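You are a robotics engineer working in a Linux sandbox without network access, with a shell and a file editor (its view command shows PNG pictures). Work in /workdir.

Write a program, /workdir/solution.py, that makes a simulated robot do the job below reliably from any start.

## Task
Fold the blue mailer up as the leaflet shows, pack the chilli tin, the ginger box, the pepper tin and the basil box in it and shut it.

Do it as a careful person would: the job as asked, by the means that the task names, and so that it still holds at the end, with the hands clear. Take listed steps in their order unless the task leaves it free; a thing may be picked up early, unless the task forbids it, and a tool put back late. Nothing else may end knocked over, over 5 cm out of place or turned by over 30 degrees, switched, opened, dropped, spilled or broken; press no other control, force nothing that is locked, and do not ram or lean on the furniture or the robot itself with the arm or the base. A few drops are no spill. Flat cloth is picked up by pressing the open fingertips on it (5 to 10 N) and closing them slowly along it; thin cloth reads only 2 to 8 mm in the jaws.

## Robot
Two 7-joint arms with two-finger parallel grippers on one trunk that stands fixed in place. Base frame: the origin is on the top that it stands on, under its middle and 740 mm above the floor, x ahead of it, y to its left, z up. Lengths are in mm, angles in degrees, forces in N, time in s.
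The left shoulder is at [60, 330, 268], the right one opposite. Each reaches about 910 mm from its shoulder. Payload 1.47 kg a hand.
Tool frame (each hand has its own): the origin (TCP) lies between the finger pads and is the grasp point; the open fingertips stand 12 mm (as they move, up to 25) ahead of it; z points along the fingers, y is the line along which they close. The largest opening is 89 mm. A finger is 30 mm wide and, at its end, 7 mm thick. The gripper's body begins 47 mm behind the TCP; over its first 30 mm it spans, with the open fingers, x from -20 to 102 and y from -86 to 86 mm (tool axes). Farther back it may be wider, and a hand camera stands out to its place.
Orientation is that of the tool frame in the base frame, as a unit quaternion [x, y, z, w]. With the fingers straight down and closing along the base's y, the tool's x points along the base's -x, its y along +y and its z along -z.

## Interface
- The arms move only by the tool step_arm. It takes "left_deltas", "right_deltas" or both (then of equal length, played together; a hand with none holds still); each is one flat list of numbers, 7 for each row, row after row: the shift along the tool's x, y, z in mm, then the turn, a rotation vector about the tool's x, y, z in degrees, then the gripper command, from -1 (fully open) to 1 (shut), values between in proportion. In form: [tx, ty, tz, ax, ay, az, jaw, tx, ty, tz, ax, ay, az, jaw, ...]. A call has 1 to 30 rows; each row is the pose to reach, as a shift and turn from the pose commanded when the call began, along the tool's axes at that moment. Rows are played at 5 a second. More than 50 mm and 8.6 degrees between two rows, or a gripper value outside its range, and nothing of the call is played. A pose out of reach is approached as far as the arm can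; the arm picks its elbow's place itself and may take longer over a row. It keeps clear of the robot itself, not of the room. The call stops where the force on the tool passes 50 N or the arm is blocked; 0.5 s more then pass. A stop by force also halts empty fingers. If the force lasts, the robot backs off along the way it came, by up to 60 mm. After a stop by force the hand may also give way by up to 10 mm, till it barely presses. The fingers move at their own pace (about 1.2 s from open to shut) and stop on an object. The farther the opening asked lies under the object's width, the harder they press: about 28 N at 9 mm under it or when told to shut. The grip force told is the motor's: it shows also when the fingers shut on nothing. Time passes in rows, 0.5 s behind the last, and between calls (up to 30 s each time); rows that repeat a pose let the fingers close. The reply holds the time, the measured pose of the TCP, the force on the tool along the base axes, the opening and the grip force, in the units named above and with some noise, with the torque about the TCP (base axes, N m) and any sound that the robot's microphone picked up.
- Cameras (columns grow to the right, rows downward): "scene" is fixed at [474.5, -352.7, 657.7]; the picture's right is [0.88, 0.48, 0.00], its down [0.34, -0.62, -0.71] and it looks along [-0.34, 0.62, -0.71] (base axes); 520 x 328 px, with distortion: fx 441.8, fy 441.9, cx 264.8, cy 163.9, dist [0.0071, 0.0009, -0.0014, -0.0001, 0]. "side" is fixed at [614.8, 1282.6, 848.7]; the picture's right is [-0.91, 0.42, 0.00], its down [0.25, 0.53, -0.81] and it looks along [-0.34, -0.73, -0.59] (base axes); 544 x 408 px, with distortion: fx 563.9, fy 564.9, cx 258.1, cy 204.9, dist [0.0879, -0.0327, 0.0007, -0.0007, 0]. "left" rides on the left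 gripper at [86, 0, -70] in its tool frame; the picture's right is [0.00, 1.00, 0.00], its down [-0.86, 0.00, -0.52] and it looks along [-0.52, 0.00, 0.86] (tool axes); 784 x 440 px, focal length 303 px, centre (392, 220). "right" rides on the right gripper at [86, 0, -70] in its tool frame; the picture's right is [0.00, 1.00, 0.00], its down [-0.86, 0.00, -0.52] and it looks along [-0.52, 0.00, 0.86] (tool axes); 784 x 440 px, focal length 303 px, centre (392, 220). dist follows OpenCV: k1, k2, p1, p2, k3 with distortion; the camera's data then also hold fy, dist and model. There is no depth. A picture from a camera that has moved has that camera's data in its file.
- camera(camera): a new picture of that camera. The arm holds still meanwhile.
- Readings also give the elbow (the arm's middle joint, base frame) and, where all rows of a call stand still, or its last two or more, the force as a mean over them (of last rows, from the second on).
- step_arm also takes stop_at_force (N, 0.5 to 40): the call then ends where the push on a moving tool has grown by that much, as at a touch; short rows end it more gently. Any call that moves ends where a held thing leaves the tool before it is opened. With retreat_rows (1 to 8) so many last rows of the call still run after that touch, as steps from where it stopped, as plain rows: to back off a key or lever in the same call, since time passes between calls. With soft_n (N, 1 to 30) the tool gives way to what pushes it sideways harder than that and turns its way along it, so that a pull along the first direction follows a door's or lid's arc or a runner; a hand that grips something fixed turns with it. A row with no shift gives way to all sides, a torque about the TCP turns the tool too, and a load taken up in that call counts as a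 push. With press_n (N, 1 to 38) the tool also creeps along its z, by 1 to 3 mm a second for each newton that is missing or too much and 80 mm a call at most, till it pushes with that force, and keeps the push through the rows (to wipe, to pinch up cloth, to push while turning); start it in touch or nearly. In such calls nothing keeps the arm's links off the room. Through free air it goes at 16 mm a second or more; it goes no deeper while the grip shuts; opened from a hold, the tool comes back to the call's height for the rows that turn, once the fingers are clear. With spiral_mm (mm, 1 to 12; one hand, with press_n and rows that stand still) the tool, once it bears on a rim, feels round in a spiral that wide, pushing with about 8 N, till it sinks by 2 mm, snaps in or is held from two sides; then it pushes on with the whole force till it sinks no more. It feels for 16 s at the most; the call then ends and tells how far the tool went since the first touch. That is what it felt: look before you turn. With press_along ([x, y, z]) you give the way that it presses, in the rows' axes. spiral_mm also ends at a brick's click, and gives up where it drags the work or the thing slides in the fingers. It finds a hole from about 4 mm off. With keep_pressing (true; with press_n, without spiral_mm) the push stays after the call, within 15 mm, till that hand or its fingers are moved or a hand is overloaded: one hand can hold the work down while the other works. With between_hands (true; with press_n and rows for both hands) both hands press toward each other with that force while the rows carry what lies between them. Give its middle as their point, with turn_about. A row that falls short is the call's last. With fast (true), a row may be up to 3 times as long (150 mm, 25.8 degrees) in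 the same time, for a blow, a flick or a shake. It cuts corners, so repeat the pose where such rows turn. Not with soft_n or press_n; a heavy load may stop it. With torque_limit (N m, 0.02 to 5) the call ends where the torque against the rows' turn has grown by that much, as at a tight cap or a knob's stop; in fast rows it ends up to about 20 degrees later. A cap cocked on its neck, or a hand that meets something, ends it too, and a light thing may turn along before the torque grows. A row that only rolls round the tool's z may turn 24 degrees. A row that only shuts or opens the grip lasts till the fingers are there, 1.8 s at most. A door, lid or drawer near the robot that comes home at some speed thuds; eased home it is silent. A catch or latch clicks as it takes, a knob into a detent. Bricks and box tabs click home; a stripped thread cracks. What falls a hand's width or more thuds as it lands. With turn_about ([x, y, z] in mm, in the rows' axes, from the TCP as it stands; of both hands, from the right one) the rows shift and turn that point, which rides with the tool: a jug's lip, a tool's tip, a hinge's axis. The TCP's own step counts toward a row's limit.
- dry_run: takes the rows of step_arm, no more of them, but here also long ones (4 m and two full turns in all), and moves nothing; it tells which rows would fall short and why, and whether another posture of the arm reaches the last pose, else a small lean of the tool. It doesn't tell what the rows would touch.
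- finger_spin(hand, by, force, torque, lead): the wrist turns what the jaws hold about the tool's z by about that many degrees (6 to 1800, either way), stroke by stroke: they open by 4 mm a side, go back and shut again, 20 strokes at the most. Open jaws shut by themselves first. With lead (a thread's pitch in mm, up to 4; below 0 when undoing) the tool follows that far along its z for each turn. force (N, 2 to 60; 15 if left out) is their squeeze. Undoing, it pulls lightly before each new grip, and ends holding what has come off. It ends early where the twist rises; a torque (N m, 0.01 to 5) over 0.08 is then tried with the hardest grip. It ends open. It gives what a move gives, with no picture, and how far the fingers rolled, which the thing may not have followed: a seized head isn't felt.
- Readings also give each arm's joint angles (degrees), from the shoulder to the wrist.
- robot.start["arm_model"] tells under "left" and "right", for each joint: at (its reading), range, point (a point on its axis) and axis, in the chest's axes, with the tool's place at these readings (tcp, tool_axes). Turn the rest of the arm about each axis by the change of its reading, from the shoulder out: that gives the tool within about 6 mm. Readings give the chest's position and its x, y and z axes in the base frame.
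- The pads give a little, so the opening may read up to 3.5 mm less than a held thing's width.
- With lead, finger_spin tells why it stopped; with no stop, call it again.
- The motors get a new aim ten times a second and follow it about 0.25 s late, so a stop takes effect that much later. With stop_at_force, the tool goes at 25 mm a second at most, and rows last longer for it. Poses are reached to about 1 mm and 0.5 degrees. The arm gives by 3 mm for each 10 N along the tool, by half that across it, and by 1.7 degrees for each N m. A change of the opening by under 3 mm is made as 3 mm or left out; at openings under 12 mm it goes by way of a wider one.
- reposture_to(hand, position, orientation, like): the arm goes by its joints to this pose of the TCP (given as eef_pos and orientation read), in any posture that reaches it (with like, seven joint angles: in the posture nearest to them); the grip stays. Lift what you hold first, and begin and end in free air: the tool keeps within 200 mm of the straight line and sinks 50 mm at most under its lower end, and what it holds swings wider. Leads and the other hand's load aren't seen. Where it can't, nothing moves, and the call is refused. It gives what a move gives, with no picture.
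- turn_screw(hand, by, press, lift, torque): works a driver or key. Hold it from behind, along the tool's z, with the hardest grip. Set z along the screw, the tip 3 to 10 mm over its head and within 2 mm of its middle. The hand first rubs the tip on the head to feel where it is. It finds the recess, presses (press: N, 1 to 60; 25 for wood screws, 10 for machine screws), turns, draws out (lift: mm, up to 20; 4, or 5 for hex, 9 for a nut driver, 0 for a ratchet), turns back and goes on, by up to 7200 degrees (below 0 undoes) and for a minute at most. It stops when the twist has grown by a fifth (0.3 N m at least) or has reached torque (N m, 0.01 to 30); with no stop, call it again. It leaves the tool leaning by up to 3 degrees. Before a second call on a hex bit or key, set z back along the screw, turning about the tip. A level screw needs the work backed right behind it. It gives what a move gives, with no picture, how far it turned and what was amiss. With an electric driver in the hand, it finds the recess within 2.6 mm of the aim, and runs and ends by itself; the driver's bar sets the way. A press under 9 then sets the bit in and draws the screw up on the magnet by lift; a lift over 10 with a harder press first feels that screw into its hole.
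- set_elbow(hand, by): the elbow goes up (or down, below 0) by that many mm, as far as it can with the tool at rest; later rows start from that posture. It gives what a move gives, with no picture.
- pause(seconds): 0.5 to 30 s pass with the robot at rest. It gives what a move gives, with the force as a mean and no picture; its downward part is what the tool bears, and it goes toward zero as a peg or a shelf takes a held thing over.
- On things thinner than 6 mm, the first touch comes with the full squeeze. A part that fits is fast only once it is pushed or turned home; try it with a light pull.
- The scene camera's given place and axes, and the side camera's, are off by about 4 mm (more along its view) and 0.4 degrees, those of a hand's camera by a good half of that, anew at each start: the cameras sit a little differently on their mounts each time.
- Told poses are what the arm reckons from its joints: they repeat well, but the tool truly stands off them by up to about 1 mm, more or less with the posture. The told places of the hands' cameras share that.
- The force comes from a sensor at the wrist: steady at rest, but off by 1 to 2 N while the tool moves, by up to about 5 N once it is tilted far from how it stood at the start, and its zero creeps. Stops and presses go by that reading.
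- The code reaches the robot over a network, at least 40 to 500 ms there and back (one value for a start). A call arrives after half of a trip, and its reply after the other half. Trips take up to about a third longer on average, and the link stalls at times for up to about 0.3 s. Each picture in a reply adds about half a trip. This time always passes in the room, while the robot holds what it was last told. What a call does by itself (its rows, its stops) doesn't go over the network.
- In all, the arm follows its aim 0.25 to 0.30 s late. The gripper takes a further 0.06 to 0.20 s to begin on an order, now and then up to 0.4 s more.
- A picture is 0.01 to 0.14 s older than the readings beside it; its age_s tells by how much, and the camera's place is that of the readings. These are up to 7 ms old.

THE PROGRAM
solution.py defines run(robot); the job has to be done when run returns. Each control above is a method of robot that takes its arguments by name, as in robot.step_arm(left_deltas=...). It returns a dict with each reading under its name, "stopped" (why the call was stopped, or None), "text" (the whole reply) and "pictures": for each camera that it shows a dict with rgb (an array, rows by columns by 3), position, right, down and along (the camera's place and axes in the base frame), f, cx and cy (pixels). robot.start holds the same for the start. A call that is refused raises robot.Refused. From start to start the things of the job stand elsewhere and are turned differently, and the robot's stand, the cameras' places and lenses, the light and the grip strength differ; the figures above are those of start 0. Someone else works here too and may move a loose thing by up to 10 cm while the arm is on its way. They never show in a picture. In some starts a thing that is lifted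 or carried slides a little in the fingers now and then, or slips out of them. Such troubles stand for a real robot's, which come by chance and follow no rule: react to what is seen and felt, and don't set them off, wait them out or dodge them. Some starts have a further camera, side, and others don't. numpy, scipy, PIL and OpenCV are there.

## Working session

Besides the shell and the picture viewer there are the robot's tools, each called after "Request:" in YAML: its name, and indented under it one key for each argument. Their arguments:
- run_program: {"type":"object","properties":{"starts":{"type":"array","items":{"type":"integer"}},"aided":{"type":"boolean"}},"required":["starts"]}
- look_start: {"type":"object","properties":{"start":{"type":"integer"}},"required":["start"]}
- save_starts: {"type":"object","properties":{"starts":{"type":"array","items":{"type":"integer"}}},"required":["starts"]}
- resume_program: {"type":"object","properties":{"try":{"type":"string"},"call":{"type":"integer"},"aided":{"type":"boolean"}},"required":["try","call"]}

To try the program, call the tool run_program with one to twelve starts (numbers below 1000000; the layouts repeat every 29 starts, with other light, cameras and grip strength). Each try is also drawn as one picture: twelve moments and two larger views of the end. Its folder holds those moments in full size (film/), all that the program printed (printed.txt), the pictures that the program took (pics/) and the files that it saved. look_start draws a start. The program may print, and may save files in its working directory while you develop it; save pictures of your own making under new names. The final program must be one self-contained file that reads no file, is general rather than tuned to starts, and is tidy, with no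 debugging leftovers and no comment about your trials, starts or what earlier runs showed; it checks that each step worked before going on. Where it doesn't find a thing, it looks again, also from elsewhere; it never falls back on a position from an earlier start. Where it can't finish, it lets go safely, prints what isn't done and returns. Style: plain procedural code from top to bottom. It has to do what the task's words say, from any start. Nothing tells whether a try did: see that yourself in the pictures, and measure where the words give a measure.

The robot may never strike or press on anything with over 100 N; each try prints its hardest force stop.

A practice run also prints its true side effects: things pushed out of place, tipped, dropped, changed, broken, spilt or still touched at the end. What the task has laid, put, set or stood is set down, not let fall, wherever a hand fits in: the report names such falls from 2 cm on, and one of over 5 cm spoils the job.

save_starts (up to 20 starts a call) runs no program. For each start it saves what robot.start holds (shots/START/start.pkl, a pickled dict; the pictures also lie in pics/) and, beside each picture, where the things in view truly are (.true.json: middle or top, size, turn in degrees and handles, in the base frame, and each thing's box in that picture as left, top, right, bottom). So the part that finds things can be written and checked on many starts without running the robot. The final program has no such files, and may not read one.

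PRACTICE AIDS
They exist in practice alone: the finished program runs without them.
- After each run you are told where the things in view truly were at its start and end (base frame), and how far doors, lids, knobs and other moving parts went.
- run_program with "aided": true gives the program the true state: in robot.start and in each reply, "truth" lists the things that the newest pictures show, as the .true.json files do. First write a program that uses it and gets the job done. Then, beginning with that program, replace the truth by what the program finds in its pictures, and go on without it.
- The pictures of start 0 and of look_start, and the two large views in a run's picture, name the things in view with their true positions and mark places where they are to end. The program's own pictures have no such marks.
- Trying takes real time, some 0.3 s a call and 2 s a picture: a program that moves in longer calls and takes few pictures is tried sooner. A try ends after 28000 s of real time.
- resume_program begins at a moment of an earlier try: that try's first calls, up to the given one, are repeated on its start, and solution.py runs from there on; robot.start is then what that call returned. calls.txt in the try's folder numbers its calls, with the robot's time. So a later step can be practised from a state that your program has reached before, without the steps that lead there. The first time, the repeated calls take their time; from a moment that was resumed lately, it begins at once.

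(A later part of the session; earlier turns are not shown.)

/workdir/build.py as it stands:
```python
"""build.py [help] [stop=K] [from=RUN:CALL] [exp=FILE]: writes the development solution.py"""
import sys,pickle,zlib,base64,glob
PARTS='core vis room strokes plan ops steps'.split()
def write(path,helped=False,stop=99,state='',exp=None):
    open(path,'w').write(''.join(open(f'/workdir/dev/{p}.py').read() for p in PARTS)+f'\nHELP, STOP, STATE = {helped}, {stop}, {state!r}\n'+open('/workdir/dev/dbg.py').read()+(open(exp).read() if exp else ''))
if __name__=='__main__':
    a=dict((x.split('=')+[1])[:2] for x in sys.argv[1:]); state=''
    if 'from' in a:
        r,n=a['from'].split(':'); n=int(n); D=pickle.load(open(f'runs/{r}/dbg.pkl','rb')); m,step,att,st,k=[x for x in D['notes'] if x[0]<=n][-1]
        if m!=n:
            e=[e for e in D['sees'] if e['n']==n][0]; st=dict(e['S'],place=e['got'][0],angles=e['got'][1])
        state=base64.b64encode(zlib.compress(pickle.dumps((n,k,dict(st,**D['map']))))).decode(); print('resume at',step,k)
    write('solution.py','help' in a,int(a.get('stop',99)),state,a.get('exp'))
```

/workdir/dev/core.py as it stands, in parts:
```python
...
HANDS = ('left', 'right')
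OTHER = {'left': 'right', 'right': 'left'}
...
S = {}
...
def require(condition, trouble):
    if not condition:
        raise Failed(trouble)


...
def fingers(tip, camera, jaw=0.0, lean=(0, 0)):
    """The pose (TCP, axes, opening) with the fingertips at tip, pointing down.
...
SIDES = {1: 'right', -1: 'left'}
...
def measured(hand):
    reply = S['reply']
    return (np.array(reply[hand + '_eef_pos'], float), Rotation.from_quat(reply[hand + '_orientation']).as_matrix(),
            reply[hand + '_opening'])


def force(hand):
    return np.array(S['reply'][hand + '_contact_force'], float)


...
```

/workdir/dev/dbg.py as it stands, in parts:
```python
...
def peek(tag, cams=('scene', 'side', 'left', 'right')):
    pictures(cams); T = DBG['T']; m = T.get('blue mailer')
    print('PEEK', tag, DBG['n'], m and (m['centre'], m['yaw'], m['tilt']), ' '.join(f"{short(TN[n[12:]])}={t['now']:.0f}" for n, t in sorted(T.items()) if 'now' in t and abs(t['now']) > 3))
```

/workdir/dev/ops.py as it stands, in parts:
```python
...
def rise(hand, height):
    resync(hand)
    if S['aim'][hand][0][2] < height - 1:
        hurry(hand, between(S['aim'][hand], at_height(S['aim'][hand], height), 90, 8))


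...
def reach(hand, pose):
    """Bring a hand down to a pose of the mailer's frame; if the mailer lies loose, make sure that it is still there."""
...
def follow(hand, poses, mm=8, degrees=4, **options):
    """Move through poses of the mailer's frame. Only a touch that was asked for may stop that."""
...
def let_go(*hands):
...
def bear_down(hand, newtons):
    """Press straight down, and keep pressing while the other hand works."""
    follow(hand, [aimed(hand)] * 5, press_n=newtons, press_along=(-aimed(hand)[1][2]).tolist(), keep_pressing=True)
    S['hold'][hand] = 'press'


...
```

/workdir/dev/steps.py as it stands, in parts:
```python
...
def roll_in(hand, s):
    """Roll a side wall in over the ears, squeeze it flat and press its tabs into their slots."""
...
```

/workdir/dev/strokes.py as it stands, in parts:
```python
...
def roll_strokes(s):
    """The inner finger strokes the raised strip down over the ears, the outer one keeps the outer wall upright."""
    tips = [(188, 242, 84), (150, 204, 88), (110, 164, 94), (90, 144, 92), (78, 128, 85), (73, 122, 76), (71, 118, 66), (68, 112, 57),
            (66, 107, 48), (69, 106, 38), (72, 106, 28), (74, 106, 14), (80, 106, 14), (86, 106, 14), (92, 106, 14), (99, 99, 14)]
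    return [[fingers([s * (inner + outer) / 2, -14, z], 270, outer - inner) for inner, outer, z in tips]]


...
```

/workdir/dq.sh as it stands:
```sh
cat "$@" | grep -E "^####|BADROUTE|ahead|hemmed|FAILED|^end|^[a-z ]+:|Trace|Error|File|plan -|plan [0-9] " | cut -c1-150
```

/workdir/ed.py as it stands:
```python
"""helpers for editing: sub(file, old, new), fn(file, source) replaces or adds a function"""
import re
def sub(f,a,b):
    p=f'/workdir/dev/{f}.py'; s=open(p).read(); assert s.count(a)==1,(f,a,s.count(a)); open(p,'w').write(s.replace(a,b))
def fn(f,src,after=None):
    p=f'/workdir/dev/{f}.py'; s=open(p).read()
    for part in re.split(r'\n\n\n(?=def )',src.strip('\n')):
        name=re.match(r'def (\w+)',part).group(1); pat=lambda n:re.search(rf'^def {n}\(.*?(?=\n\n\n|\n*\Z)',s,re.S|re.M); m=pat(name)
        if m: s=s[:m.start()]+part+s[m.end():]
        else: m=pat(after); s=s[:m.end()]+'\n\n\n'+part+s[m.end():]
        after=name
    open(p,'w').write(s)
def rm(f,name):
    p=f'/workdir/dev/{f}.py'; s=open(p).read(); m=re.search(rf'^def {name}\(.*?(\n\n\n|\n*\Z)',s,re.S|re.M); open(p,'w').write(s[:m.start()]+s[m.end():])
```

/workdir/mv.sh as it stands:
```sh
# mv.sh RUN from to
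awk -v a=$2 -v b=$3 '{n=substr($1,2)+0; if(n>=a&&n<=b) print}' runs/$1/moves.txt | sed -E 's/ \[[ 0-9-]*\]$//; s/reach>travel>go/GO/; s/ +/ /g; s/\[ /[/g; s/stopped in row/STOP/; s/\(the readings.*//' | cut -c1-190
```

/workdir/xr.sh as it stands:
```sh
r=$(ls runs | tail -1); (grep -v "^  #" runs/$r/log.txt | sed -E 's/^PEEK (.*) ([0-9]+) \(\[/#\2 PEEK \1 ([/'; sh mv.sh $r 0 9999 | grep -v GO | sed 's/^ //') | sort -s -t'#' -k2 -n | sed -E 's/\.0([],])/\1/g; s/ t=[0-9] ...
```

```bash
cd /workdir && sh xr.sh; echo; sh mv.sh 056_start0 372 400 | grep -v GO; grep PEEK runs/056_start0/log.txt | cut -c1-150; sh dq.sh /tmp/d1.txt
```

```text
FAILED the tabs of the left wall have not clicked home
end 387 563.1 1
#374 r roll_in tip [-117. -13.8 91.9] F [-1.8 0.2 0.4] oF [-0.6 0.8 17.7] op 53.6 
#375 r roll_in tip [-93.1 -14.4 68.6] F [-0.8 -1.2 3.6] oF [1. -0.9 15. ] op 48.4 
#376 l roll_in>bear_down tip [102. 2. 41.6] F [0.2 -0.6 5.7] oF [-0.2 -2.1 2.7] op 21.2 
#377 r roll_in tip [-99.8 -14.1 13.7] F [-3.6 -0.8 1.3] oF [1.1 -0.7 5.7] op 9.2 g28 
#378 PEEK flat ([322, 135, 2], 78, 0) lbe=90 lfe=90 li=111 lo=90 lt=69 rbe=81 rfe=85
#379 r roll_in tip [-99.7 -14.1 13.7] F [-10.7 3. 21.1] oF [1.2 -0.8 5.5] op 9.2 g28 
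#380 r roll_in tip [-99.6 -14.2 13.6] F [-14.7 5.2 29.8] oF [1.4 -0.8 5.3] op 9.2 g28 
#381 r roll_in tip [-99.5 -14.3 13.5] F [-16.6 5.1 36.1] oF [1.5 -0.9 5.4] op 9.2 g28 
#382 r roll_in tip [-99.2 -14.8 10.7] F [-16.6 4.4 36.1] oF [1.5 -0.8 5.3] op 9.2 g28 
#383 r roll_in tip [-99. -15.3 7.5] F [-16.4 4.6 36.1] oF [1.6 -0.8 5.6] op 9.2 g28 
#384 PEEK slid ([323, 135, 2], 79, 0) lbe=90 lfe=90 li=110 lo=90 lt=70 rbe=81 rfe=86
#385 r roll_in tip [-100.1 -14.3 8.3] F [0.2 -0.5 0.7] oF [0.3 -0.5 5.5] op 40.4 
#386 r roll_in tip [-100.1 -13.7 95.5] F [-1. -0.9 0. ] oF [0.5 -0.4 4.3] op 40.4 
#387 r roll_in>rise tip [-100.4 -13.9 144.7] F [-1.1 -0.6 0. ] oF [0.7 -0.4 4.3] op 40.4 

 #374 t=544 r tip [-116.9 -13.8 92.2] F [-2.1 0.4 0.9] oF [0.9 -1.8 14.7] op 53.6 
 #375 t=546 r tip [-93.4 -14.3 67.6] F [-1.4 -0.4 3. ] oF [-0.8 -0.4 14.5] op 48.0 
 #376 t=548 l bear_down tip [101.5 1.9 41.6] F [1.2 -0.6 6.2] oF [-0.5 -0.9 2.6] op 21.2 
 #377 t=550 r tip [-90.3 -13.4 14.1] F [1. -0.7 1.3] oF [1.2 -1.1 4.9] op 31.6 
 #382 t=554 r tip [-100.7 -14.4 14.7] F [-3.9 0.7 6.3] oF [1.2 -2. 4.7] op 9.2 g23 
 #384 t=556 r tip [-100.6 -14.5 14.5] F [-10.9 2.7 24.5] oF [1.4 -1.4 5.1] op 9.2 g24 
 #386 t=557 r tip [-100.4 -14.7 10.6] F [-14. 4.2 31.5] oF [1.7 -1.3 4.9] op 9.6 g24 ['heard: click, click']
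 #388 t=559 r tip [-100.5 -14.7 10.5] F [-4.4 -0.3 8.9] oF [1.8 -1.1 5.2] op 9.6 g23 
 #389 t=560 r tip [-100.3 -14.2 5.4] F [-0.7 -0.9 0. ] oF [1.6 -1.1 5.3] op 40.4 
 #391 t=562 r rise tip [-100. -13.9 125.2] F [-0.9 -0.4 0.3] oF [1.4 -1. 5.4] op 40.4 
 #392 t=563 l let_go tip [101.5 3.3 64.2] F [0.8 -0.6 0.3] oF [-0.7 -0.5 0. ] op 20.0 
PEEK b 381 ([323.0, 135.0, 2.0], 78.0, 0) back=90 front=91 lbe=90 lfe=90 li=59 lo=89 lt=98 rbe=82 rfe=86
PEEK c 383 ([322.0, 134.0, 2.0], 79.0, 0) front=91 lfe=90 li=111 lo=90 lt=70 rbe=77 rfe=83
PEEK d 385 ([322.0, 134.0, 2.0], 79.0, 0) front=91 lfe=90 li=110 lo=90 lt=70 rbe=77 rfe=83
PEEK d2 387 ([322.0, 134.0, 2.0], 79.0, 0) front=91 lfe=90 li=100 lo=90 lt=80 rbe=77 rfe=83
PEEK e 390 ([322.0, 134.0, 2.0], 79.0, 0) front=91 lfe=90 li=99 lo=90 lt=80 rbe=78 rfe=83
PEEK f 396 ([321.0, 135.0, 2.0], 80.0, 0) lfe=90 li=99 lo=90 lt=80 rbe=77 rfe=83
```

```bash
cd /workdir && cp dev/x1.py dev/x2.py && cat > dev/x1.py <<'E'
def main():
    hand = [h for h in HANDS if not S['hold'][h]][0]; s = S['first side']
    Q = lambda jaw, z, lean=0: fingers([s * 100, -14, z], 270, jaw, (s * lean, 0))
    (stroke,) = roll_strokes(s)
    reach(hand, stroke[0])
    follow(hand, stroke[:4], 20)
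    follow(hand, stroke[4:7], 6)
    bear_down(OTHER[hand], 5)
    follow(hand, stroke[7:-1] + [Q(14, 24)] + [Q(0, 24)] * 3, 6); peek('shut', [hand])
    for jaw, z in ((0, 16), (3.5, 16), (3.5, 12), (7, 12), (7, 8), (10.2, 8), (0, 8), (0, -4)):
        follow(hand, [Q(jaw, z)] * 3, 2); peek(f'j{jaw}z{z}', [hand])
        if S['clicks']: break
E
python build.py help from=048_start0:371 exp=dev/x1.py
```

```text
resume at roll_first_wall 8
```

Request:
resume_program:
  try: "048_start0"
  call: 371
  aided: true

```text
start 0: the program ran to its end; ended at 568 s after 23 calls; force stops 0; side effects: parcel right front ear is still touched; parcel right back ear is still touched; parcel left side is still touched; parcel left inner is still touched; picture: runs/058_start0/film.png
truly, at the start (base frame, mm): blue mailer middle [214.0, 170.0, 2.0], turned 56.0 degrees; chilli tin middle [342.0, 600.0, 15.0], turned 97.0 degrees; blue mailer inside top [211.0, 172.0, 3.0], turned 56.0 degrees; ginger box middle [262.0, 590.0, 15.0], turned 97.0 degrees; pepper tin middle [183.0, 580.0, 15.0], turned 97.0 degrees; basil box middle [103.0, 570.0, 15.0], turned 97.0 degrees; green napkin middle [203.0, 836.0, 18.0], its own corners [[233.0, 820.0, 1.0], [243.0, 941.0, 10.0], [107.0, 831.0, 51.0], [133.0, 759.0, 1.0]], 30% lying open; blue checked towel middle [-76.0, 843.0, 16.0], its own corners [[58.0, 832.0, 1.0], [13.0, 906.0, 5.0], [-216.0, 831.0, 3.0], [-114.0, 706.0, 1.0]], 30% lying open; white parts tray middle [223.0, 585.0, 6.0], turned 97.0 degrees; blue mailer front wall middle [291.0, 119.0, 2.0], turned to 0.0 degrees (shut 90.0, open 0.0); blue mailer right front ear middle [361.0, 226.0, 2.0], turned to -0.0 degrees (shut 90.0, open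 0.0); blue mailer left front ear middle [220.0, 13.0, 2.0], turned to -0.0 degrees (shut 90.0, open 0.0); blue mailer right outer wall middle [289.0, 283.0, 2.0], turned to 0.0 degrees (shut 90.0, open 0.0); blue mailer right wall top middle [308.0, 312.0, 2.0], turned to 0.0 degrees (shut 90.0, open 0.0); blue mailer left outer wall middle [139.0, 58.0, 2.0], turned to 0.0 degrees (shut 90.0, open 0.0); blue mailer right inner wall middle [327.0, 340.0, 2.0], turned to 0.0 degrees (shut 90.0, open 0.0)
truly, at the end (base frame, mm): blue mailer middle [322.0, 134.0, 2.0], turned 79.0 degrees; chilli tin middle [342.0, 600.0, 15.0], turned 97.0 degrees; blue mailer inside top [319.0, 135.0, 3.0], turned 79.0 degrees; ginger box middle [262.0, 590.0, 15.0], turned 97.0 degrees; pepper tin middle [183.0, 580.0, 15.0], turned 97.0 degrees; basil box middle [103.0, 570.0, 15.0], turned 97.0 degrees; blue mailer left outer wall middle [302.0, 33.0, 33.0], turned to 90.2 degrees (shut 90.0, open 0.0); blue mailer left inner wall middle [303.0, 39.0, 36.0], turned to 112.8 degrees (shut 90.0, open 0.0); blue mailer left front ear middle [335.0, 30.0, 31.0], turned to 89.7 degrees (shut 90.0, open 0.0); blue mailer left wall top middle [303.0, 36.0, 66.0], turned to 67.2 degrees (shut 90.0, open 0.0); blue mailer left back ear middle [269.0, 43.0, 32.0], turned to 89.7 degrees (shut 90.0, open 0.0); blue mailer right back ear middle [309.0, 243.0, 32.0], turned to 80.6 degrees (shut 90.0, open 0.0); blue mailer right front ear middle [375.0, 228.0, 31.0], turned to 84.8 degrees (shut 90.0, open 0.0); blue mailer right outer wall middle [349.0, 266.0, 2.0], turned to 0.8 degrees (shut 90.0, open 0.0); blue mailer right lid wing middle [283.0, 260.0, 125.0], turned to 0.3 degrees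 (shut 90.0, open 0.0); blue mailer right wall top middle [356.0, 301.0, 2.0], turned to -0.2 degrees (shut 90.0, open 0.0)
truly, parts that move: blue mailer front wall turns from 90 (shut) to 0 (open) degrees: 0 at the start, 0 to 92.2 on the way, 92.2 at the end; blue mailer right front ear turns from 90 (shut) to 0 (open) degrees: -0 at the start, -0 to 86.5 on the way, 84.8 at the end; blue mailer left front ear turns from 90 (shut) to 0 (open) degrees: -0 at the start, -0 to 89.7 on the way, 89.7 at the end; blue mailer right outer wall turns from 90 (shut) to 0 (open) degrees: 0 at the start, 0 to 2.4 on the way, 0.8 at the end; blue mailer right wall top turns from 90 (shut) to 0 (open) degrees: 0 at the start, -0.2 to 0 on the way, -0.2 at the end; blue mailer left outer wall turns from 90 (shut) to 0 (open) degrees: 0 at the start, 0 to 90.2 on the way, 90.2 at the end; blue mailer right inner wall turns from 90 (shut) to 0 (open) degrees: 0 at the start, 0 to 0.2 on the way, 0.2 at the end; blue mailer right back ear turns from 90 (shut) to 0 (open) degrees: 82.3 at the start, 79.4 to 82.3 on the way, 80.6 at the end
```

```bash
cd /workdir && sh xr.sh; sh dq.sh /tmp/d1.txt
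```

```text
end 394 567.7 1
#374 r tip [-117.2 -13.9 92.1] F [-2.1 -0.2 0.3] oF [1.3 -1.1 14.9] op 54.0 
#375 r tip [-93.1 -14.6 68.3] F [-1. -1.3 3.4] oF [1.1 -1.4 14.8] op 48.0 
#376 l bear_down tip [101.8 1.9 41.5] F [0.1 -0.6 6. ] oF [-0.3 -2. 2.9] op 20.8 
#377 r tip [-102.5 -13.7 21.7] F [-2.2 -0.6 -3.5] oF [1.7 -1.1 4.8] op 9.6 g26 
#378 PEEK shut ([321, 132, 6], 79, 2) lbe=90 lfe=90 li=111 lo=90 lt=69 rbe=80 rfe=84
#379 r tip [-100.2 -14.2 15.3] F [-0.9 -0.6 -0.7] oF [0.2 0. 5.5] op 9.2 g26 
#380 PEEK j0z16 ([322, 134, 3], 79, 1) lbe=90 lfe=90 li=110 lo=90 lt=70 rbe=81 rfe=86
#381 r tip [-100.2 -14.2 15.2] F [-0.5 -0.4 -0.2] oF [0.3 0.1 5.4] op 9.2 g15 
#382 PEEK j3.5z16 ([322, 134, 2], 79, 1) lbe=90 lfe=90 li=110 lo=90 lt=70 rbe=81 rfe=85
#383 r tip [-100.4 -14.2 13.4] F [-2.7 0.2 4.4] oF [0.3 -0.1 5.5] op 9.2 g15 
#384 PEEK j3.5z12 ([322, 134, 2], 79, 0) lbe=90 lfe=90 li=110 lo=90 lt=70 rbe=81 rfe=85
#385 r tip [-100.3 -14.1 13.4] F [-3. 0.1 4.9] oF [0.5 -0.2 5.3] op 9.2 g7 
#386 PEEK j7z12 ([322, 134, 2], 79, 0) lbe=90 lfe=90 li=110 lo=90 lt=70 rbe=81 rfe=85
#387 r tip [-100.4 -14.5 12. ] F [-4.5 0.6 8.8] oF [0.7 -0.3 5.3] op 9.2 g7 
#388 PEEK j7z8 ([322, 134, 2], 79, 0) lbe=90 lfe=90 li=111 lo=90 lt=69 rbe=81 rfe=85
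#389 r tip [-99.8 -14.3 7.5] F [0. -0.7 -0.3] oF [1.1 -0.3 5.2] op 10.4 
#390 PEEK j10.2z8 ([322, 134, 2], 79, 0) lbe=90 lfe=90 li=112 lo=90 lt=67 rbe=81 rfe=85
#391 r tip [-100.3 -14.4 7.2] F [-1. -0.7 0.1] oF [0.7 -0.3 5.3] op 9.2 g28 
#392 PEEK j0z8 ([322, 134, 2], 79, 0) lbe=90 lfe=90 li=113 lo=90 lt=67 rbe=81 rfe=85
#393 r tip [-100.2 -14.4 7.1] F [-13.3 4.6 27.4] oF [1.2 -0.5 5. ] op 9.2 g28 
#394 PEEK j0z-4 ([322, 134, 2], 79, 0) lbe=90 lfe=90 li=113 lo=90 lt=67 rbe=81 rfe=85
######## 0
   ahead right -29
end 395 65 751
######## 11
   BADROUTE /tmp/bad_11_20 -14
   BADROUTE /tmp/bad_11_41 -29
   plan 7 right (array([-45.,  44.,  28.]), 180) [3]
   plan 4 left (array([-70., 103.,  28.]), 0) [7]
   plan 7 right (array([-72. , -61.5,  55. ]), 180) [0 0]
   plan 8 right (array([ 72. , -61.5,  55. ]), 0) [0 0]
end 415 80 808
######## 21
   ahead right -32
end 383 62 731
```

```bash
cd /workdir && grep -l "click" runs/*/printed.txt runs/*/moves.txt runs/*/log.txt 2>/dev/null | tr '\n' ' '; for f in $(grep -l "heard" runs/*/printed.txt runs/*/moves.txt runs/0[0-3]*/log.txt 2>/dev/null); do echo "--$f"; grep -B3 "heard.*click" $f | cut -c1-200 | sed -E 's/ +/ /g' | head -14; done 2>/dev/null | head -90
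```

```text
runs/046_start24/moves.txt runs/056_start0/moves.txt runs/031_start89/log.txt runs/032_start89/log.txt runs/046_start24/log.txt runs/048_start0/log.txt runs/048_start21/log.txt runs/048_start26/log.txt runs/056_start0/log.txt runs/057_start0/log.txt --runs/046_start24/moves.txt
 #320 t=512 l tip [-99.1 -14. 15.4] F [2.2 2.1 2.2] oF [-0.6 -2. 4.2] op 19.3 [ 69 3 -3 149 0 26 -67]
 #322 t=513 l tip [-101.8 -14. 16. ] F [-4.8 1.8 7.4] oF [-0. -1.4 4.8] op 13.2 [ 69 3 -3 149 0 27 -68]
 #324 t=516 l tip [-101.4 -13.7 14.5] F [-2.3 0.3 0.1] oF [ 1. -0.7 3.9] op 9.5 [ 69 3 -3 149 0 27 -68]
 #326 t=518 l tip [-100.6 -14.6 5.8] F [-1.2 0.1 3. ] oF [ 0.5 -0.6 4.1] op 10.1 ['heard: click, click'] [ 68 5 -3 149 1 25 -68]
--runs/056_start0/moves.txt
 #377 t=550 r tip [-90.3 -13.4 14.1] F [ 1. -0.7 1.3] oF [ 1.2 -1.1 4.9] op 31.6 [ 47 15 7 132 -3 31 69]
 #382 t=554 r tip [-100.7 -14.4 14.7] F [-3.9 0.7 6.3] oF [ 1.2 -2. 4.7] op 9.2 g23 [ 47 14 7 134 -3 31 68]
 #384 t=556 r tip [-100.6 -14.5 14.5] F [-10.9 2.7 24.5] oF [ 1.4 -1.4 5.1] op 9.2 g24 [ 47 14 7 134 -3 31 68]
 #386 t=557 r tip [-100.4 -14.7 10.6] F [-14. 4.2 31.5] oF [ 1.7 -1.3 4.9] op 9.6 g24 ['heard: click, click'] [ 47 15 7 134 -4 31 69]
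--runs/031_start89/log.txt
 #77 t=529 l tip [-113.4 -10.2 213.3] F [-0.9 0.8 -0.3] oF [ 0.2 -0.5 -0.7] op 73.9 0.1 
 #78 t=530 l tip [-112.4 -9.8 89.9] F [-0.6 0.9 -0.2] oF [ 0.2 -0.5 -0.7] op 0.0 16.5 
 #79 t=532 l tip [-111.7 -10.1 67.2] F [-1.2 0.5 -0.3] oF [ 0.2 -0.5 -0.7] op 0.0 17.0 
 #80 t=534 l tip [-109.5 -8.5 63.3] F [-3.8 -6.4 21.5] oF [ 0.1 -0.5 -0.7] op 0.0 16.8 ['heard: click, click']
--
 #95 t=557 l tip [-117.5 -11.9 73.8] F [-1. 0.2 -0.1] oF [-0. -0.4 -0.8] op 0.0 17.2 
wing 20.642020388721335
 #96 t=559 r tip [112.1 -10. 88.4] F [-0.4 -0.4 -0.4] oF [-0.9 0.6 0. ] op 0.0 16.8 
 #97 t=561 r tip [111.2 -5.3 78. ] F [ 1.8 -8.4 20.5] oF [-1.4 1.4 1.2] op 0.0 17.1 ['heard: click, click']
--runs/032_start89/log.txt
 #3 t=522 l tip [-39.7 -27.9 212.1] F [-0.7 0.5 0. ] oF [ 0.1 -0.6 -0.6] op 73.9 0.1 
 #4 t=528 l tip [-108.4 -9.6 211.8] F [-0.7 0.5 -0.3] oF [ 0.1 -0.5 -0.8] op 73.9 0.0 
 #5 t=530 l tip [-108.2 -10. 83.1] F [-1. -0.1 0. ] oF [ 0.2 -0.5 -0.7] op 1.9 1.6 
 #6 t=532 l tip [-107.3 -9.6 66.6] F [-1. 1. 1.7] oF [ 0.1 -0.5 -0.8] op 0.0 17.0 stopped in row 10 (left hand): force ['heard: click, click']
--
 #10 t=536 r tip [306.1 88. 204.9] F [ 0.1 -0.6 -0.8] oF [-1.1 0.6 0.1] op 40.3 0.1 
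 #11 t=542 r tip [108.1 -9.6 204.5] F [ 0.3 -0.4 -0.6] oF [-1. 0.5 0.1] op 40.3 0.1 
 #12 t=543 r tip [107.8 -9.7 83.7] F [ 0.2 -0.7 -1. ] oF [-1. 0.8 0.1] op 0.0 17.4 
 #13 t=546 r tip [106.8 -9. 65.8] F [ 0.5 -1.2 1.7] oF [-0.9 0.6 0.2] op 0.0 17.0 stopped in row 10 (right hand): force ['heard: click, click']
```

```bash
cd /workdir && grep -n -A28 "^def roll" dev/ops_v2.py | head -70; grep -h "lt=[6-9][0-9]\|rt=[6-9][0-9]" runs/02[5-9]*/log.txt runs/03[0-3]*/log.txt | grep -o "\b[lr][iot]=[0-9.]*" | tr '\n' ' ' | cut -c1-900; for r in 049 050 051 052 053 054 055; do echo $r; grep PEEK runs/${r}_start0/log.txt | sed -E 's/PEEK ([^ ]*) .* (li=[0-9]+ lo=[0-9]+ lt=[0-9]+).*/\1:\2/; s/l[iot]=//g' | tr '\n' '|'; echo; done
```

```text
239:def roll_strokes(s):
240-    """The inner finger rolls the raised strip in over the ears, the outer one keeps the outer wall upright."""
241-    tips = [(u, u + 48, z) for u, z in ((190, 88), (150, 90), (110, 98), (90, 98), (76, 90), (69, 76), (68, 62), (63, 56),
242-                                        (58, 52), (58, 46))] + [(62, 106, 41), (66, 106, 37), (71, 106, 33), (76, 106, 30)]
243-    return [[fingers([s * (inner + outer) / 2, -14, z], 270, outer - inner) for inner, outer, z in tips]]
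244-
245-
246-def brace_strokes(s):
247-    """The rear fingertip draws a back ear down, and so the back wall up, till the front fingertip is on the front ear."""
248-    points = [[s * 102, 45 + radius * cos(angle + 40), 0.9 + radius * sin(angle + 40)]
249-              for angle, radius in ((70, 80), (70, 71), (70, 68), (71, 66.5), (75, 66.5), (80, 66.5), (85, 66.5), (88, 66.5))]
250-    return [[fingers(point, camera, 20, (0, -2)) for point in points] for camera in (0, 180)]
251-
252-
253-def flap_grips(us=(-64, 64)):
254-    return [fingers([u, 64, 193], camera) for u in us for camera in (0, 180)]
255-
256-
257-def wing_strokes(s, last=146):
258-    strokes = []
259-    for camera in (270 + 40 * s, 270 + 85 * s):
260-        stroke, axes = [], turn(UP, camera)
261-        for angle in steps(0, last, 8):
262-            along, out = np.array([s * cos(angle), -sin(angle), 0]), np.array([s * sin(angle), cos(angle), 0])
263-            lean = s * np.interp(angle, [60, 120], [16, 4]), -np.interp(angle, [20, 90, 140], [0, 10, 18])
264-            corner = axes @ ([15, 10, 0] * np.tanh((4 * out + along * (angle < 20)) @ axes))
265-            stroke.append(fingers([s * 92, 63, 132] + 41 * along + 1.5 * out + corner, camera, 0.0, lean))
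266-        strokes.append([shifted(stroke[0], by) for by in ([s * 20, 25, 0], [0, 18, 0])] + stroke)
267-    return strokes
ro=88 rt=78 ri=31 ro=90 rt=93 ri=32 ro=89 rt=98 ri=52 ro=89 rt=94 ri=69 ro=89 rt=93 ri=70 ro=89 rt=92 ri=71 ro=89 rt=92 ri=71 ro=90 rt=67 ri=50 ro=88 rt=74 ri=82 ro=89 rt=73 ri=99 ro=90 rt=69 ri=111 ro=90 rt=69 ri=111 ro=90 rt=69 ri=111 ro=90 rt=69 ri=111 ro=90 rt=69 ri=111 ro=90 rt=68 ri=111 ro=90 rt=64 ri=106 ro=90 rt=64 ri=106 ro=89 rt=75 ri=31 ro=90 rt=97 ri=62 ro=90 rt=97 ri=63 ro=89 rt=96 ri=66 ro=89 rt=94 ri=68 ro=90 rt=80 ri=87 ro=90 rt=79 ri=87 ro=90 rt=79 ri=87 ro=90 rt=73 ri=98 ro=90 rt=70 ri=105 ro=90 rt=75 ri=105 lt=25 li=18 ro=90 rt=75 ri=105 lt=8 li=4 ro=90 rt=75 ri=105 lo=86 lt=70 li=18 ro=90 rt=75 ri=105 lt=36 li=7 ro=90 rt=75 ri=105 lo=91 lt=81 li=21 ro=90 rt=75 ri=105 lo=90 lt=76 li=32 ro=90 rt=75 ri=105 lo=90 lt=77 li=22 ro=90 rt=75 ri=105 lo=90 lt=77 li=19 ro=90 rt=75 ri=105 lo=90 lt=80 li=19 ro=90 rt=75 ri=105 lo=90 lt=70 li=21 ro=90 rt=75 ri=105 lo=90 lt=69 li=22 r
049
PEEK 3 375 ([323.0, 135.0, 2.0], 78.0, 0) lfe=89 26 lw=-4 82 32 rbe=82 rfe=86|PEEK 4 378 ([323.0, 135.0, 2.0], 78.0, 0) front=92 lbe=89 lfe=89 30 lw=-4 82 37 rbe=82 rfe=86|5:37 82 47|6:39 82 63|7:43 82 68|8:46 84 76|9:46 87 83|10:48 90 90|11:52 90 96|12:60 90 98|13:63 89 98|14:69 89 93|
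050
12:83 89 75|14:95 89 74|14:101 89 72|9:111 90 69|9:110 90 69|9:111 90 69|12:110 90 68|15:107 90 68|30:96 89 66|
051
12:101 90 72|14:102 90 72|9:102 90 72|9:102 90 72|3:102 90 72|9:103 90 71|9:103 90 71|12:104 90 71|15:105 90 70|30:110 90 69|
052
105:22 79 29|79:37 87 48|(77,:37 88 61|(76,:38 89 70|(74,:46 89 74|off:22 51 38|(100,:25 77 48|(85,:27 86 52|(75,:32 88 61|(70,:36 88 67|(64,:40 89 68|(64,:46 89 71|(69,:64 89 73|(73,:75 89 73|(76,:88 89 74|(86,:96 89 74|(96,:110 90 69|(96,:105 90 68|(96,:112 90 68|(90,:106 90 67|
053

054
a:80 90 36|b:102 89 24|c:103 89 25|d:104 89 28|e:104 89 38|f:61 51 24|
055
0:39 84 55|1:39 88 56|a:48 89 73|b:60 89 98|c:111 90 70|d:110 90 69|e:108 90 70|f:108 90 70|
```

```bash
cd /workdir && grep -ln "rt=75" runs/0*/log.txt | head; f=$(grep -l "rt=75" runs/0*/log.txt | head -1); d=$(dirname $f); n=$(grep -n "rt=75 ri=105" $f | head -1 | cut -d: -f1); sed -n "$((n-14)),${n}p" $f | sed -E 's/ +/ /g' | cut -c1-170; grep -A26 "^def roll_in\|^def roll_wall\|^def roll(" $d/solution.py | head -60
```

```text
runs/028_start89/log.txt
 #36 t=336 r tip [ 90.6 -11.2 18.8] F [ 2.5 -0.2 1.1] oF [-0.6 0.4 9.2] op 51.8 8.1 
## 37 t=336 open ([334.0, 59.0, 2.0], -90.0, 0) back=90 rfe=90 rbe=90 ro=90 rt=79 ri=87 lfe=100 lbe=91
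## 38 t=336 end ([334.0, 59.0, 2.0], -90.0, 0) back=91 rfe=90 ro=90 rt=79 ri=87 lfe=100 lbe=91
 #39 t=342 r tip [ 90.6 -11.1 19. ] F [ 2.9 -0.7 1.6] oF [-0.7 0.7 9.2] op 51.8 7.1 
 #40 t=344 l tip [-102.4 4.9 59.5] F [-0.7 0.9 0. ] oF [ 0.8 -0.2 3.1] op 19.5 0.1 
 #41 t=345 l tip [-102.2 5. 98.8] F [-0.6 0.7 -0.1] oF [ 1. -0.4 3.8] op 19.5 0.0 
 #42 t=348 l tip [-314.6 85.4 144.8] F [-0.7 0.8 -0.3] oF [ 1.6 -0.2 5.2] op 19.5 0.1 
## 44 t=348 clamped ([334.0, 62.0, 2.0], -90.0, 0) front=83 back=89 rfe=90 ro=90 rt=73 ri=98 lfe=87
 #45 t=351 r tip [223.3 -17.4 13. ] F [-2.8 -0.2 7.8] oF [-0.4 0.9 -0.4] op 48.3 7.3 
## 46 t=351 carried ([328.0, -56.0, 2.0], -90.0, 0) front=83 back=88 rfe=90 ro=90 rt=70 ri=105 lfe=87 lbe=80
side 22.0604125460178
 #47 t=353 l tip [-255.1 -10. 21.2] F [-0.5 1.1 -0.2] oF [-2.7 -0.1 7.1] op 0.0 18.5 
 #48 t=356 l tip [-255.1 -9.7 -0.1] F [-0.5 0.6 0.1] oF [1.4 0.3 1.6] op 0.0 18.5 stopped in row 8 (left hand): force 
 #49 t=361 l tip [-231.1 -10.5 44.8] F [-6.8 -0.2 2.3] oF [ 7.1 -0.9 1.8] op 0.0 17.0 
## 50 t=361 bite ([327.0, -57.0, 2.0], -90.0, 0) front=83 back=85 rfe=90 ro=90 rt=75 ri=105 lt=25 li=18
def roll(h,s):
    sr,=roll_strokes(s); reach(h,sr[0]); set_jaw(h,sr[0][2])
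    follow(h,sr[:4],20); follow(h,sr[4:11]); look('roll',(h,)); follow(h,sr[11:]); look('roll',(h,))
    for inner in (80,88,95):
        follow(h,[fingers([s*(105+inner)/2,-14,8],270,max(0,105-inner-9))]*4,3); look('squeeze',(h,))
    move(h,[shifted(S['aim'][h],0,14)]*3); look('eased',(h,))
    move(h,[shifted(S['aim'][h],0,30)]*2); look('open',(h,)); need(SIDES[s]+' top',74)
def goto(x,y): return np.array([x,y,S['place'][2]+wrap(-90-S['place'][2])])
def notch(s,camera,jaw=20,lean=2):
    out=[]
    for a,r in ((70,80),(70,71),(70,68),(71,66.5),(75,66.5),(80,66.5),(85,66.5),(88,66.5)):
        c=np.array([s*102,61.5+r*cos(a+40),1.5+r*sin(a+40)])
        out.append(fingers(c-(jaw/2+6.5)*np.array([0,cos(lean),sin(lean)]),camera,jaw,(0,-lean)))
    return out
def main():
    R,L='right','left'; see('start',(L,'scene',R)); S['hold'][R]='pinch'; S['aim'][R]=shifted(S['aim'][R],0,0.0); DBG['v']=2
    br=notch(-1,180)
    set_jaw(L,20); reach(L,br[0]); resync(L); look('brace',(L,))
    for a,b in ((0,4),(4,6),(6,99)):
        follow(L,br[a:b],3,3); look('brace',(L,))
    for n in (10,22):
        move(L,[S['aim'][L]]*6,press_n=n,press_along=(-S['aim'][L][1][2]).tolist()); print(S['reply']['left_torque']); look('braced',(L,))
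    S['hold'][L]='press'
    let_go(R); rise(R,170); see('free',(R,L)); roll(R,1); look('end',(L,))
    move(R,[shifted(S['aim'][R],0,0)]*2)
    S['hold'][R]='clamp'; let_go(L); rise(L,125); park(L); see('clamped',(R,'scene')); carry(R,aimed(R),goto(330,-50))
    room,h,g,(sl,)=best_plan(S['place'],[strip_strokes(-1)],[aimed(R)],[L]); print('side',room)
```

```bash
cd /workdir && sed -i "s/={t\['now'\]:.0f}\" for n, t in sorted/={t['now']:.1f}\" for n, t in sorted/" dev/dbg.py && cat > dev/x1.py <<'E'
def main():
    hand = [h for h in HANDS if not S['hold'][h]][0]; s = S['first side']
    Q = lambda jaw, z, v=-14, lean=0: fingers([s * 100, v, z], 270, jaw, (0, -lean))
    (stroke,) = roll_strokes(s)
    reach(hand, stroke[0])
    follow(hand, stroke[:4], 20)
    follow(hand, stroke[4:7], 6)
    bear_down(OTHER[hand], 5)
    follow(hand, stroke[7:] + stroke[-1:] * 2, 6); peek('shut', [hand])
    follow(hand, [Q(12, 14)] * 3 + [Q(12, 22, 14, 25)] + [Q(7.5, 22, 14, 25)] * 3, 6, 5); peek('leant', [hand, 'scene'])
    for z in (16, 12, 8, 4, 0, -4):
        follow(hand, [Q(7.5, z, 14, 25)], 2); peek(f'z{z}', [hand])
        if S['clicks'] or force(hand)[2] > 32: break
    peek('end', ['scene', 'side'])
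    follow(hand, [Q(14, z + 6, 14, 25)] * 2 + [Q(40, 25, 14, 25)] * 2, 4)
    rise(hand, 150); let_go(*HANDS); peek('f')
E
python build.py help from=048_start0:371 exp=dev/x1.py
```

```text
resume at roll_first_wall 8
```

Request:
resume_program:
  try: "048_start0"
  call: 371
  aided: true

```text
start 0: the program ran to its end; ended at 571 s after 31 calls; force stops 0; side effects: none; picture: runs/059_start0/film.png
truly, at the start (base frame, mm): blue mailer middle [214.0, 170.0, 2.0], turned 56.0 degrees; chilli tin middle [342.0, 600.0, 15.0], turned 97.0 degrees; blue mailer inside top [211.0, 172.0, 3.0], turned 56.0 degrees; ginger box middle [262.0, 590.0, 15.0], turned 97.0 degrees; pepper tin middle [183.0, 580.0, 15.0], turned 97.0 degrees; basil box middle [103.0, 570.0, 15.0], turned 97.0 degrees; green napkin middle [203.0, 836.0, 18.0], its own corners [[233.0, 820.0, 1.0], [243.0, 941.0, 10.0], [107.0, 831.0, 51.0], [133.0, 759.0, 1.0]], 30% lying open; blue checked towel middle [-76.0, 843.0, 16.0], its own corners [[58.0, 832.0, 1.0], [13.0, 906.0, 5.0], [-216.0, 831.0, 3.0], [-114.0, 706.0, 1.0]], 30% lying open; white parts tray middle [223.0, 585.0, 6.0], turned 97.0 degrees; blue mailer front wall middle [291.0, 119.0, 2.0], turned to 0.0 degrees (shut 90.0, open 0.0); blue mailer right front ear middle [361.0, 226.0, 2.0], turned to -0.0 degrees (shut 90.0, open 0.0); blue mailer left front ear middle [220.0, 13.0, 2.0], turned to -0.0 degrees (shut 90.0, open 0.0); blue mailer right outer wall middle [289.0, 283.0, 2.0], turned to 0.0 degrees (shut 90.0, open 0.0); blue mailer right wall top middle [308.0, 312.0, 2.0], turned to 0.0 degrees (shut 90.0, open 0.0); blue mailer left outer wall middle [139.0, 58.0, 2.0], turned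 to 0.0 degrees (shut 90.0, open 0.0); blue mailer right inner wall middle [327.0, 340.0, 2.0], turned to 0.0 degrees (shut 90.0, open 0.0)
truly, at the end (base frame, mm): blue mailer middle [309.0, 139.0, 2.0], turned 74.0 degrees; chilli tin middle [342.0, 600.0, 15.0], turned 97.0 degrees; blue mailer inside top [306.0, 140.0, 3.0], turned 74.0 degrees; ginger box middle [262.0, 590.0, 15.0], turned 97.0 degrees; pepper tin middle [183.0, 580.0, 15.0], turned 97.0 degrees; basil box middle [103.0, 570.0, 15.0], turned 97.0 degrees; blue mailer right front ear middle [371.0, 228.0, 31.0], turned to 84.0 degrees (shut 90.0, open 0.0); blue mailer right back ear middle [306.0, 248.0, 31.0], turned to 81.2 degrees (shut 90.0, open 0.0); blue mailer right lid wing middle [284.0, 267.0, 125.0], turned to -0.3 degrees (shut 90.0, open 0.0); blue mailer left lid wing middle [219.0, 45.0, 125.0], turned to -1.2 degrees (shut 90.0, open 0.0); blue mailer left wall top middle [281.0, 43.0, 65.0], turned to 82.5 degrees (shut 90.0, open 0.0); blue mailer right outer wall middle [347.0, 269.0, 2.0], turned to 0.5 degrees (shut 90.0, open 0.0); blue mailer right wall top middle [357.0, 302.0, 2.0], turned to -0.2 degrees (shut 90.0, open 0.0); blue mailer left inner wall middle [282.0, 46.0, 34.0], turned to 96.8 degrees (shut 90.0, open 0.0); blue mailer left outer wall middle [280.0, 40.0, 33.0], turned to 89.6 degrees (shut 90.0, open 0.0); blue mailer left front ear middle [314.0, 33.0, 31.0], turned to 89.6 degrees (shut 90.0, open 0.0)
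truly, parts that move: blue mailer front wall turns from 90 (shut) to 0 (open) degrees: 0 at the start, 0 to 92.2 on the way, 90.8 at the end; blue mailer right front ear turns from 90 (shut) to 0 (open) degrees: -0 at the start, -0 to 86.5 on the way, 84 at the end; blue mailer left front ear turns from 90 (shut) to 0 (open) degrees: -0 at the start, -0 to 90 on the way, 89.6 at the end; blue mailer right outer wall turns from 90 (shut) to 0 (open) degrees: 0 at the start, 0 to 0.8 on the way, 0.5 at the end; blue mailer right wall top turns from 90 (shut) to 0 (open) degrees: 0 at the start, -0.2 to 0 on the way, -0.2 at the end; blue mailer left outer wall turns from 90 (shut) to 0 (open) degrees: 0 at the start, 0 to 90.4 on the way, 89.6 at the end; blue mailer right inner wall turns from 90 (shut) to 0 (open) degrees: 0 at the start, 0 to 0.2 on the way, 0.2 at the end; blue mailer right back ear turns from 90 (shut) to 0 (open) degrees: 82.3 at the start, 79.2 to 82.3 on the way, 81.2 at the end
```

```bash
cd /workdir && sh xr.sh | sed -E 's/ (lbe|lfe|rbe|rfe)=[0-9.]+//g'
```

```text
end 402 569.8 1
#374 r tip [-117. -13.8 91.9] F [-1.8 0.2 0.4] oF [-0.6 0.8 17.7] op 53.6 
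#375 r tip [-93.1 -14.4 68.6] F [-0.8 -1.2 3.6] oF [1. -0.9 15. ] op 48.4 
#376 l bear_down tip [102. 2. 41.6] F [0.2 -0.6 5.7] oF [-0.2 -2.1 2.7] op 21.2 
#377 r tip [-101. -14. 13.8] F [-3.1 -0.6 2.8] oF [1. -1.1 5.7] op 9.2 g28 
#378 PEEK shut ([322, 134, 2], 79, 0) li=111.2 lo=90.0 lt=68.8
#379 r tip [-99.8 12.9 21.9] F [-2.1 -1.8 0. ] oF [1.3 0.8 6.7] op 11.6 g12 
#381 PEEK leant ([311, 137, 3], 74, 1) front=91.1 li=113.0 lo=90.1 lt=66.9
#382 r tip [-99.7 13.1 19.8] F [-6.2 -1. 10. ] oF [0.8 0.2 4.6] op 11.6 g11 
#383 PEEK z16 ([311, 137, 2], 74, 0) front=91.0 li=113.0 lo=90.4 lt=66.9
#384 r tip [-99.8 13.1 18.3] F [-7.3 0.9 16.2] oF [1. 0.1 4.5] op 12.0 g12 
#385 PEEK z12 ([311, 137, 2], 74, 0) front=91.0 li=112.7 lo=90.4 lt=67.2
#386 r tip [-99.7 13. 15.1] F [-7.2 0.7 16.3] oF [1.1 0.2 4.5] op 12.0 g12 
#387 PEEK z8 ([311, 137, 2], 74, 0) front=91.0 li=112.4 lo=90.4 lt=67.6
#388 r tip [-99.7 13.1 12.5] F [-9.6 1.9 21.1] oF [1.3 0.2 4.6] op 12.0 g12 
#389 PEEK z4 ([311, 137, 2], 74, 0) front=91.0 li=111.6 lo=90.4 lt=68.4
#390 r tip [-99.4 12.3 11.6] F [-13.1 3.6 28.9] oF [1.4 0.1 4.6] op 11.6 g12 
#391 PEEK z0 ([311, 137, 2], 74, 0) front=91.0 li=109.9 lo=90.4 lt=70.2
#392 r tip [-99.3 11.7 10.4] F [-17.3 3.9 37.6] oF [1.8 0.1 4.5] op 11.6 g13 
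#393 PEEK z-4 ([311, 137, 2], 74, 0) front=90.9 li=107.0 lo=90.4 lt=73.2
#395 PEEK end ([311, 137, 2], 74, 0) front=90.9 li=105.8 lo=90.4 lt=74.3
#396 r tip [-100.5 14. 24.8] F [-0.9 -0.6 -0.1] oF [1.3 -0.2 5.3] op 40.4 ['heard: click, click']
#397 r rise tip [-100.5 14.1 127.7] F [-1. -0.4 0. ] oF [1.6 -0.1 5.1] op 40.4 
#398 l let_go tip [101.6 3.5 61.5] F [0.8 -0.5 0.4] oF [-1.1 -0.2 0.1] op 20.0 
#402 PEEK f ([309, 139, 2], 74, 0) li=96.8 lo=89.6 lt=82.5
  #396 t=568 r  
```

```bash
cd /workdir && python - <<'E'
from ed import *
fn('strokes','''def straddling(s, inner, outer, z, rock=0):
    """Fingers on either side of a side wall. The hand leans forward, so that its palm can reach the wall's rim."""
    return fingers([s * (inner + outer) / 2, 14, z], 270, outer - inner, (s * rock, -26))


def roll_strokes(s):
    """The inner finger strokes the raised strip down over the ears, the outer one keeps the outer wall upright."""
    tips = [(188, 242, 90), (150, 204, 94), (110, 164, 100), (90, 144, 98), (78, 128, 91), (73, 122, 82), (71, 118, 72), (68, 112, 63),
            (66, 107, 54), (69, 106, 44), (72, 106, 34), (74, 106, 21), (80, 106, 21), (86, 106, 21), (92, 106, 21), (99, 99, 21)]
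    return [[straddling(s, *tip) for tip in tips]]''','strip_strokes')
fn('steps','''def roll_in(hand, s):
    """Roll a side wall in over the ears, squeeze it flat and press its tabs into their slots with the palm."""
    (stroke,) = roll_strokes(s)
    reach(hand, stroke[0])
    follow(hand, stroke[:4], 20)
    follow(hand, stroke[4:7], 6)
    if S['hold'][OTHER[hand]] == 'press':
        bear_down(OTHER[hand], 5)
    S['clicks'] = 0
    S['angles'].update({SIDES[s] + part: 55 for part in (' outer', ' top', ' inner')})
    follow(hand, stroke[7:] + stroke[-1:] * 2, 6)
    # The tabs scrape over the floor; where they stick, rocking the grip outward eases them on.
    for rock in (0, 10, 10, 12, 12, 12):
        if measured(hand)[2] > 11.5:
            middle = max(105.5 - measured(hand)[2] / 2, 98)
            follow(hand, [straddling(s, middle, middle, 21, angle) for angle in (rock, rock, 0, 0)])
    flat = 7 < measured(hand)[2] < 13
    peek('flat', [hand])  # DEV
    for jaw, z in ((11, 20), (11, 10), (11, 5), (8, 2), (12, 2), (0, 12), (0, -2), (11, -2), (15, -2)):
        if flat and S['clicks'] < 2:
            follow(hand, [straddling(s, 100 - jaw / 2, 100 + jaw / 2, z)] * 2, 2)
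    peek('slid', [hand])  # DEV
    follow(hand, [straddling(s, 100 - jaw / 2, 100 + jaw / 2, z) for jaw, z in ((14, 10), (14, 18), (40, 18), (40, 18))], 4)
    follow(hand, [straddling(s, 80, 120, 100)], 25)
    rise(hand, 170)
    require(flat, 'the %s wall has not rolled in' % SIDES[s])
    require(S['clicks'], 'the tabs of the %s wall have not clicked home' % SIDES[s])
    S['angles'].update({SIDES[s] + part: 90 for part in (' outer', ' top', ' inner', ' back ear', ' front ear')}, front=89, back=89)
    S['front at rest'] = 89''')
E
grep -n "^def " dev/strokes.py | sed -n 9,14p; python build.py help from=048_start0:371 exp=dev/x2.py
```

```text
53:def ear_strokes(s, end, last=156):
68:def strip_strokes(s):
80:def straddling(s, inner, outer, z, rock=0):
85:def roll_strokes(s):
92:def brace_strokes(s):
99:def flap_grips(us=(-64, 64)):
resume at roll_first_wall 8
```

Request:
resume_program:
  try: "048_start0"
  call: 371
  aided: true

```text
start 0: the program ran to its end; ended at 1022 s after 348 calls; force stops 0; side effects: none; picture: runs/060_start0/film.png
truly, at the start (base frame, mm): blue mailer middle [214.0, 170.0, 2.0], turned 56.0 degrees; chilli tin middle [342.0, 600.0, 15.0], turned 97.0 degrees; blue mailer inside top [211.0, 172.0, 3.0], turned 56.0 degrees; ginger box middle [262.0, 590.0, 15.0], turned 97.0 degrees; pepper tin middle [183.0, 580.0, 15.0], turned 97.0 degrees; basil box middle [103.0, 570.0, 15.0], turned 97.0 degrees; green napkin middle [203.0, 836.0, 18.0], its own corners [[233.0, 820.0, 1.0], [243.0, 941.0, 10.0], [107.0, 831.0, 51.0], [133.0, 759.0, 1.0]], 30% lying open; blue checked towel middle [-76.0, 843.0, 16.0], its own corners [[58.0, 832.0, 1.0], [13.0, 906.0, 5.0], [-216.0, 831.0, 3.0], [-114.0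, 706.0, 1.0]], 30% lying open; white parts tray middle [223.0, 585.0, 6.0], turned 97.0 degrees; blue mailer front wall middle [291.0, 119.0, 2.0], turned to 0.0 degrees (shut 90.0, open 0.0); blue mailer right front ear middle [361.0, 226.0, 2.0], turned to -0.0 degrees (shut 90.0, open 0.0); blue mailer left front ear middle [220.0, 13.0, 2.0], turned to -0.0 degrees (shut 90.0, open 0.0); blue mailer right outer wall middle [289.0, 283.0, 2.0], turned to 0.0 degrees (shut 90.0, open 0.0); blue mailer right wall top middle [308.0, 312.0, 2.0], turned to 0.0 degrees (shut 90.0, open 0.0); blue mailer left outer wall middle [139.0, 58.0, 2.0], turned to 0.0 degrees (shut 90.0, open 0.0); blue mailer right inner wall middle [327.0, 340.0, 2.0], turned to 0.0 degrees (shut 90.0, open 0.0)
truly, at the end (base frame, mm): blue mailer back wall middle [257.0, -13.0, 33.0], turned to 90.7 degrees (shut 90.0, open 0.0); blue mailer left wall top middle [318.0, 88.0, 65.0], turned to 90.8 degrees (shut 90.0, open 0.0); blue mailer lid middle [229.0, 41.0, 62.0], turned to 91.5 degrees (shut 90.0, open 0.0); blue mailer left lid wing middle [311.0, 83.0, 39.0], turned to 89.0 degrees (shut 90.0, open 0.0); blue mailer left outer wall middle [321.0, 89.0, 33.0], turned to 89.6 degrees (shut 90.0, open 0.0); blue mailer left inner wall middle [315.0, 86.0, 33.0], turned to 88.5 degrees (shut 90.0, open 0.0); blue mailer right wall top middle [140.0, -4.0, 65.0], turned to 81.8 degrees (shut 90.0, open 0.0); blue mailer right inner wall middle [143.0, -2.0, 34.0], turned to 97.4 degrees (shut 90.0, open 0.0); blue mailer right outer wall middle [137.0, -6.0, 33.0], turned to 89.6 degrees (shut 90.0, open 0.0); blue mailer front wall middle [201.0, 97.0, 33.0], turned to 89.5 degrees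 (shut 90.0, open 0.0)
truly, parts that move: blue mailer front wall turns from 90 (shut) to 0 (open) degrees: 0 at the start, 0 to 92.2 on the way, 89.5 at the end; blue mailer right front ear turns from 90 (shut) to 0 (open) degrees: -0 at the start, -0 to 90 on the way, 89.5 at the end; blue mailer left front ear turns from 90 (shut) to 0 (open) degrees: -0 at the start, -0 to 89.9 on the way, 89.5 at the end; blue mailer right outer wall turns from 90 (shut) to 0 (open) degrees: 0 at the start, 0 to 90.4 on the way, 89.6 at the end; blue mailer right wall top turns from 90 (shut) to 0 (open) degrees: 0 at the start, -0.2 to 81.8 on the way, 81.8 at the end; blue mailer left outer wall turns from 90 (shut) to 0 (open) degrees: 0 at the start, 0 to 90.4 on the way, 89.6 at the end; blue mailer right inner wall turns from 90 (shut) to 0 (open) degrees: 0 at the start, 0 to 108.3 on the way, 97.4 at the end; blue mailer right back ear turns from 90 (shut) to 0 (open) degrees: 82.3 at the start, 80.4 to 90 on the way, 89.5 at the end
```

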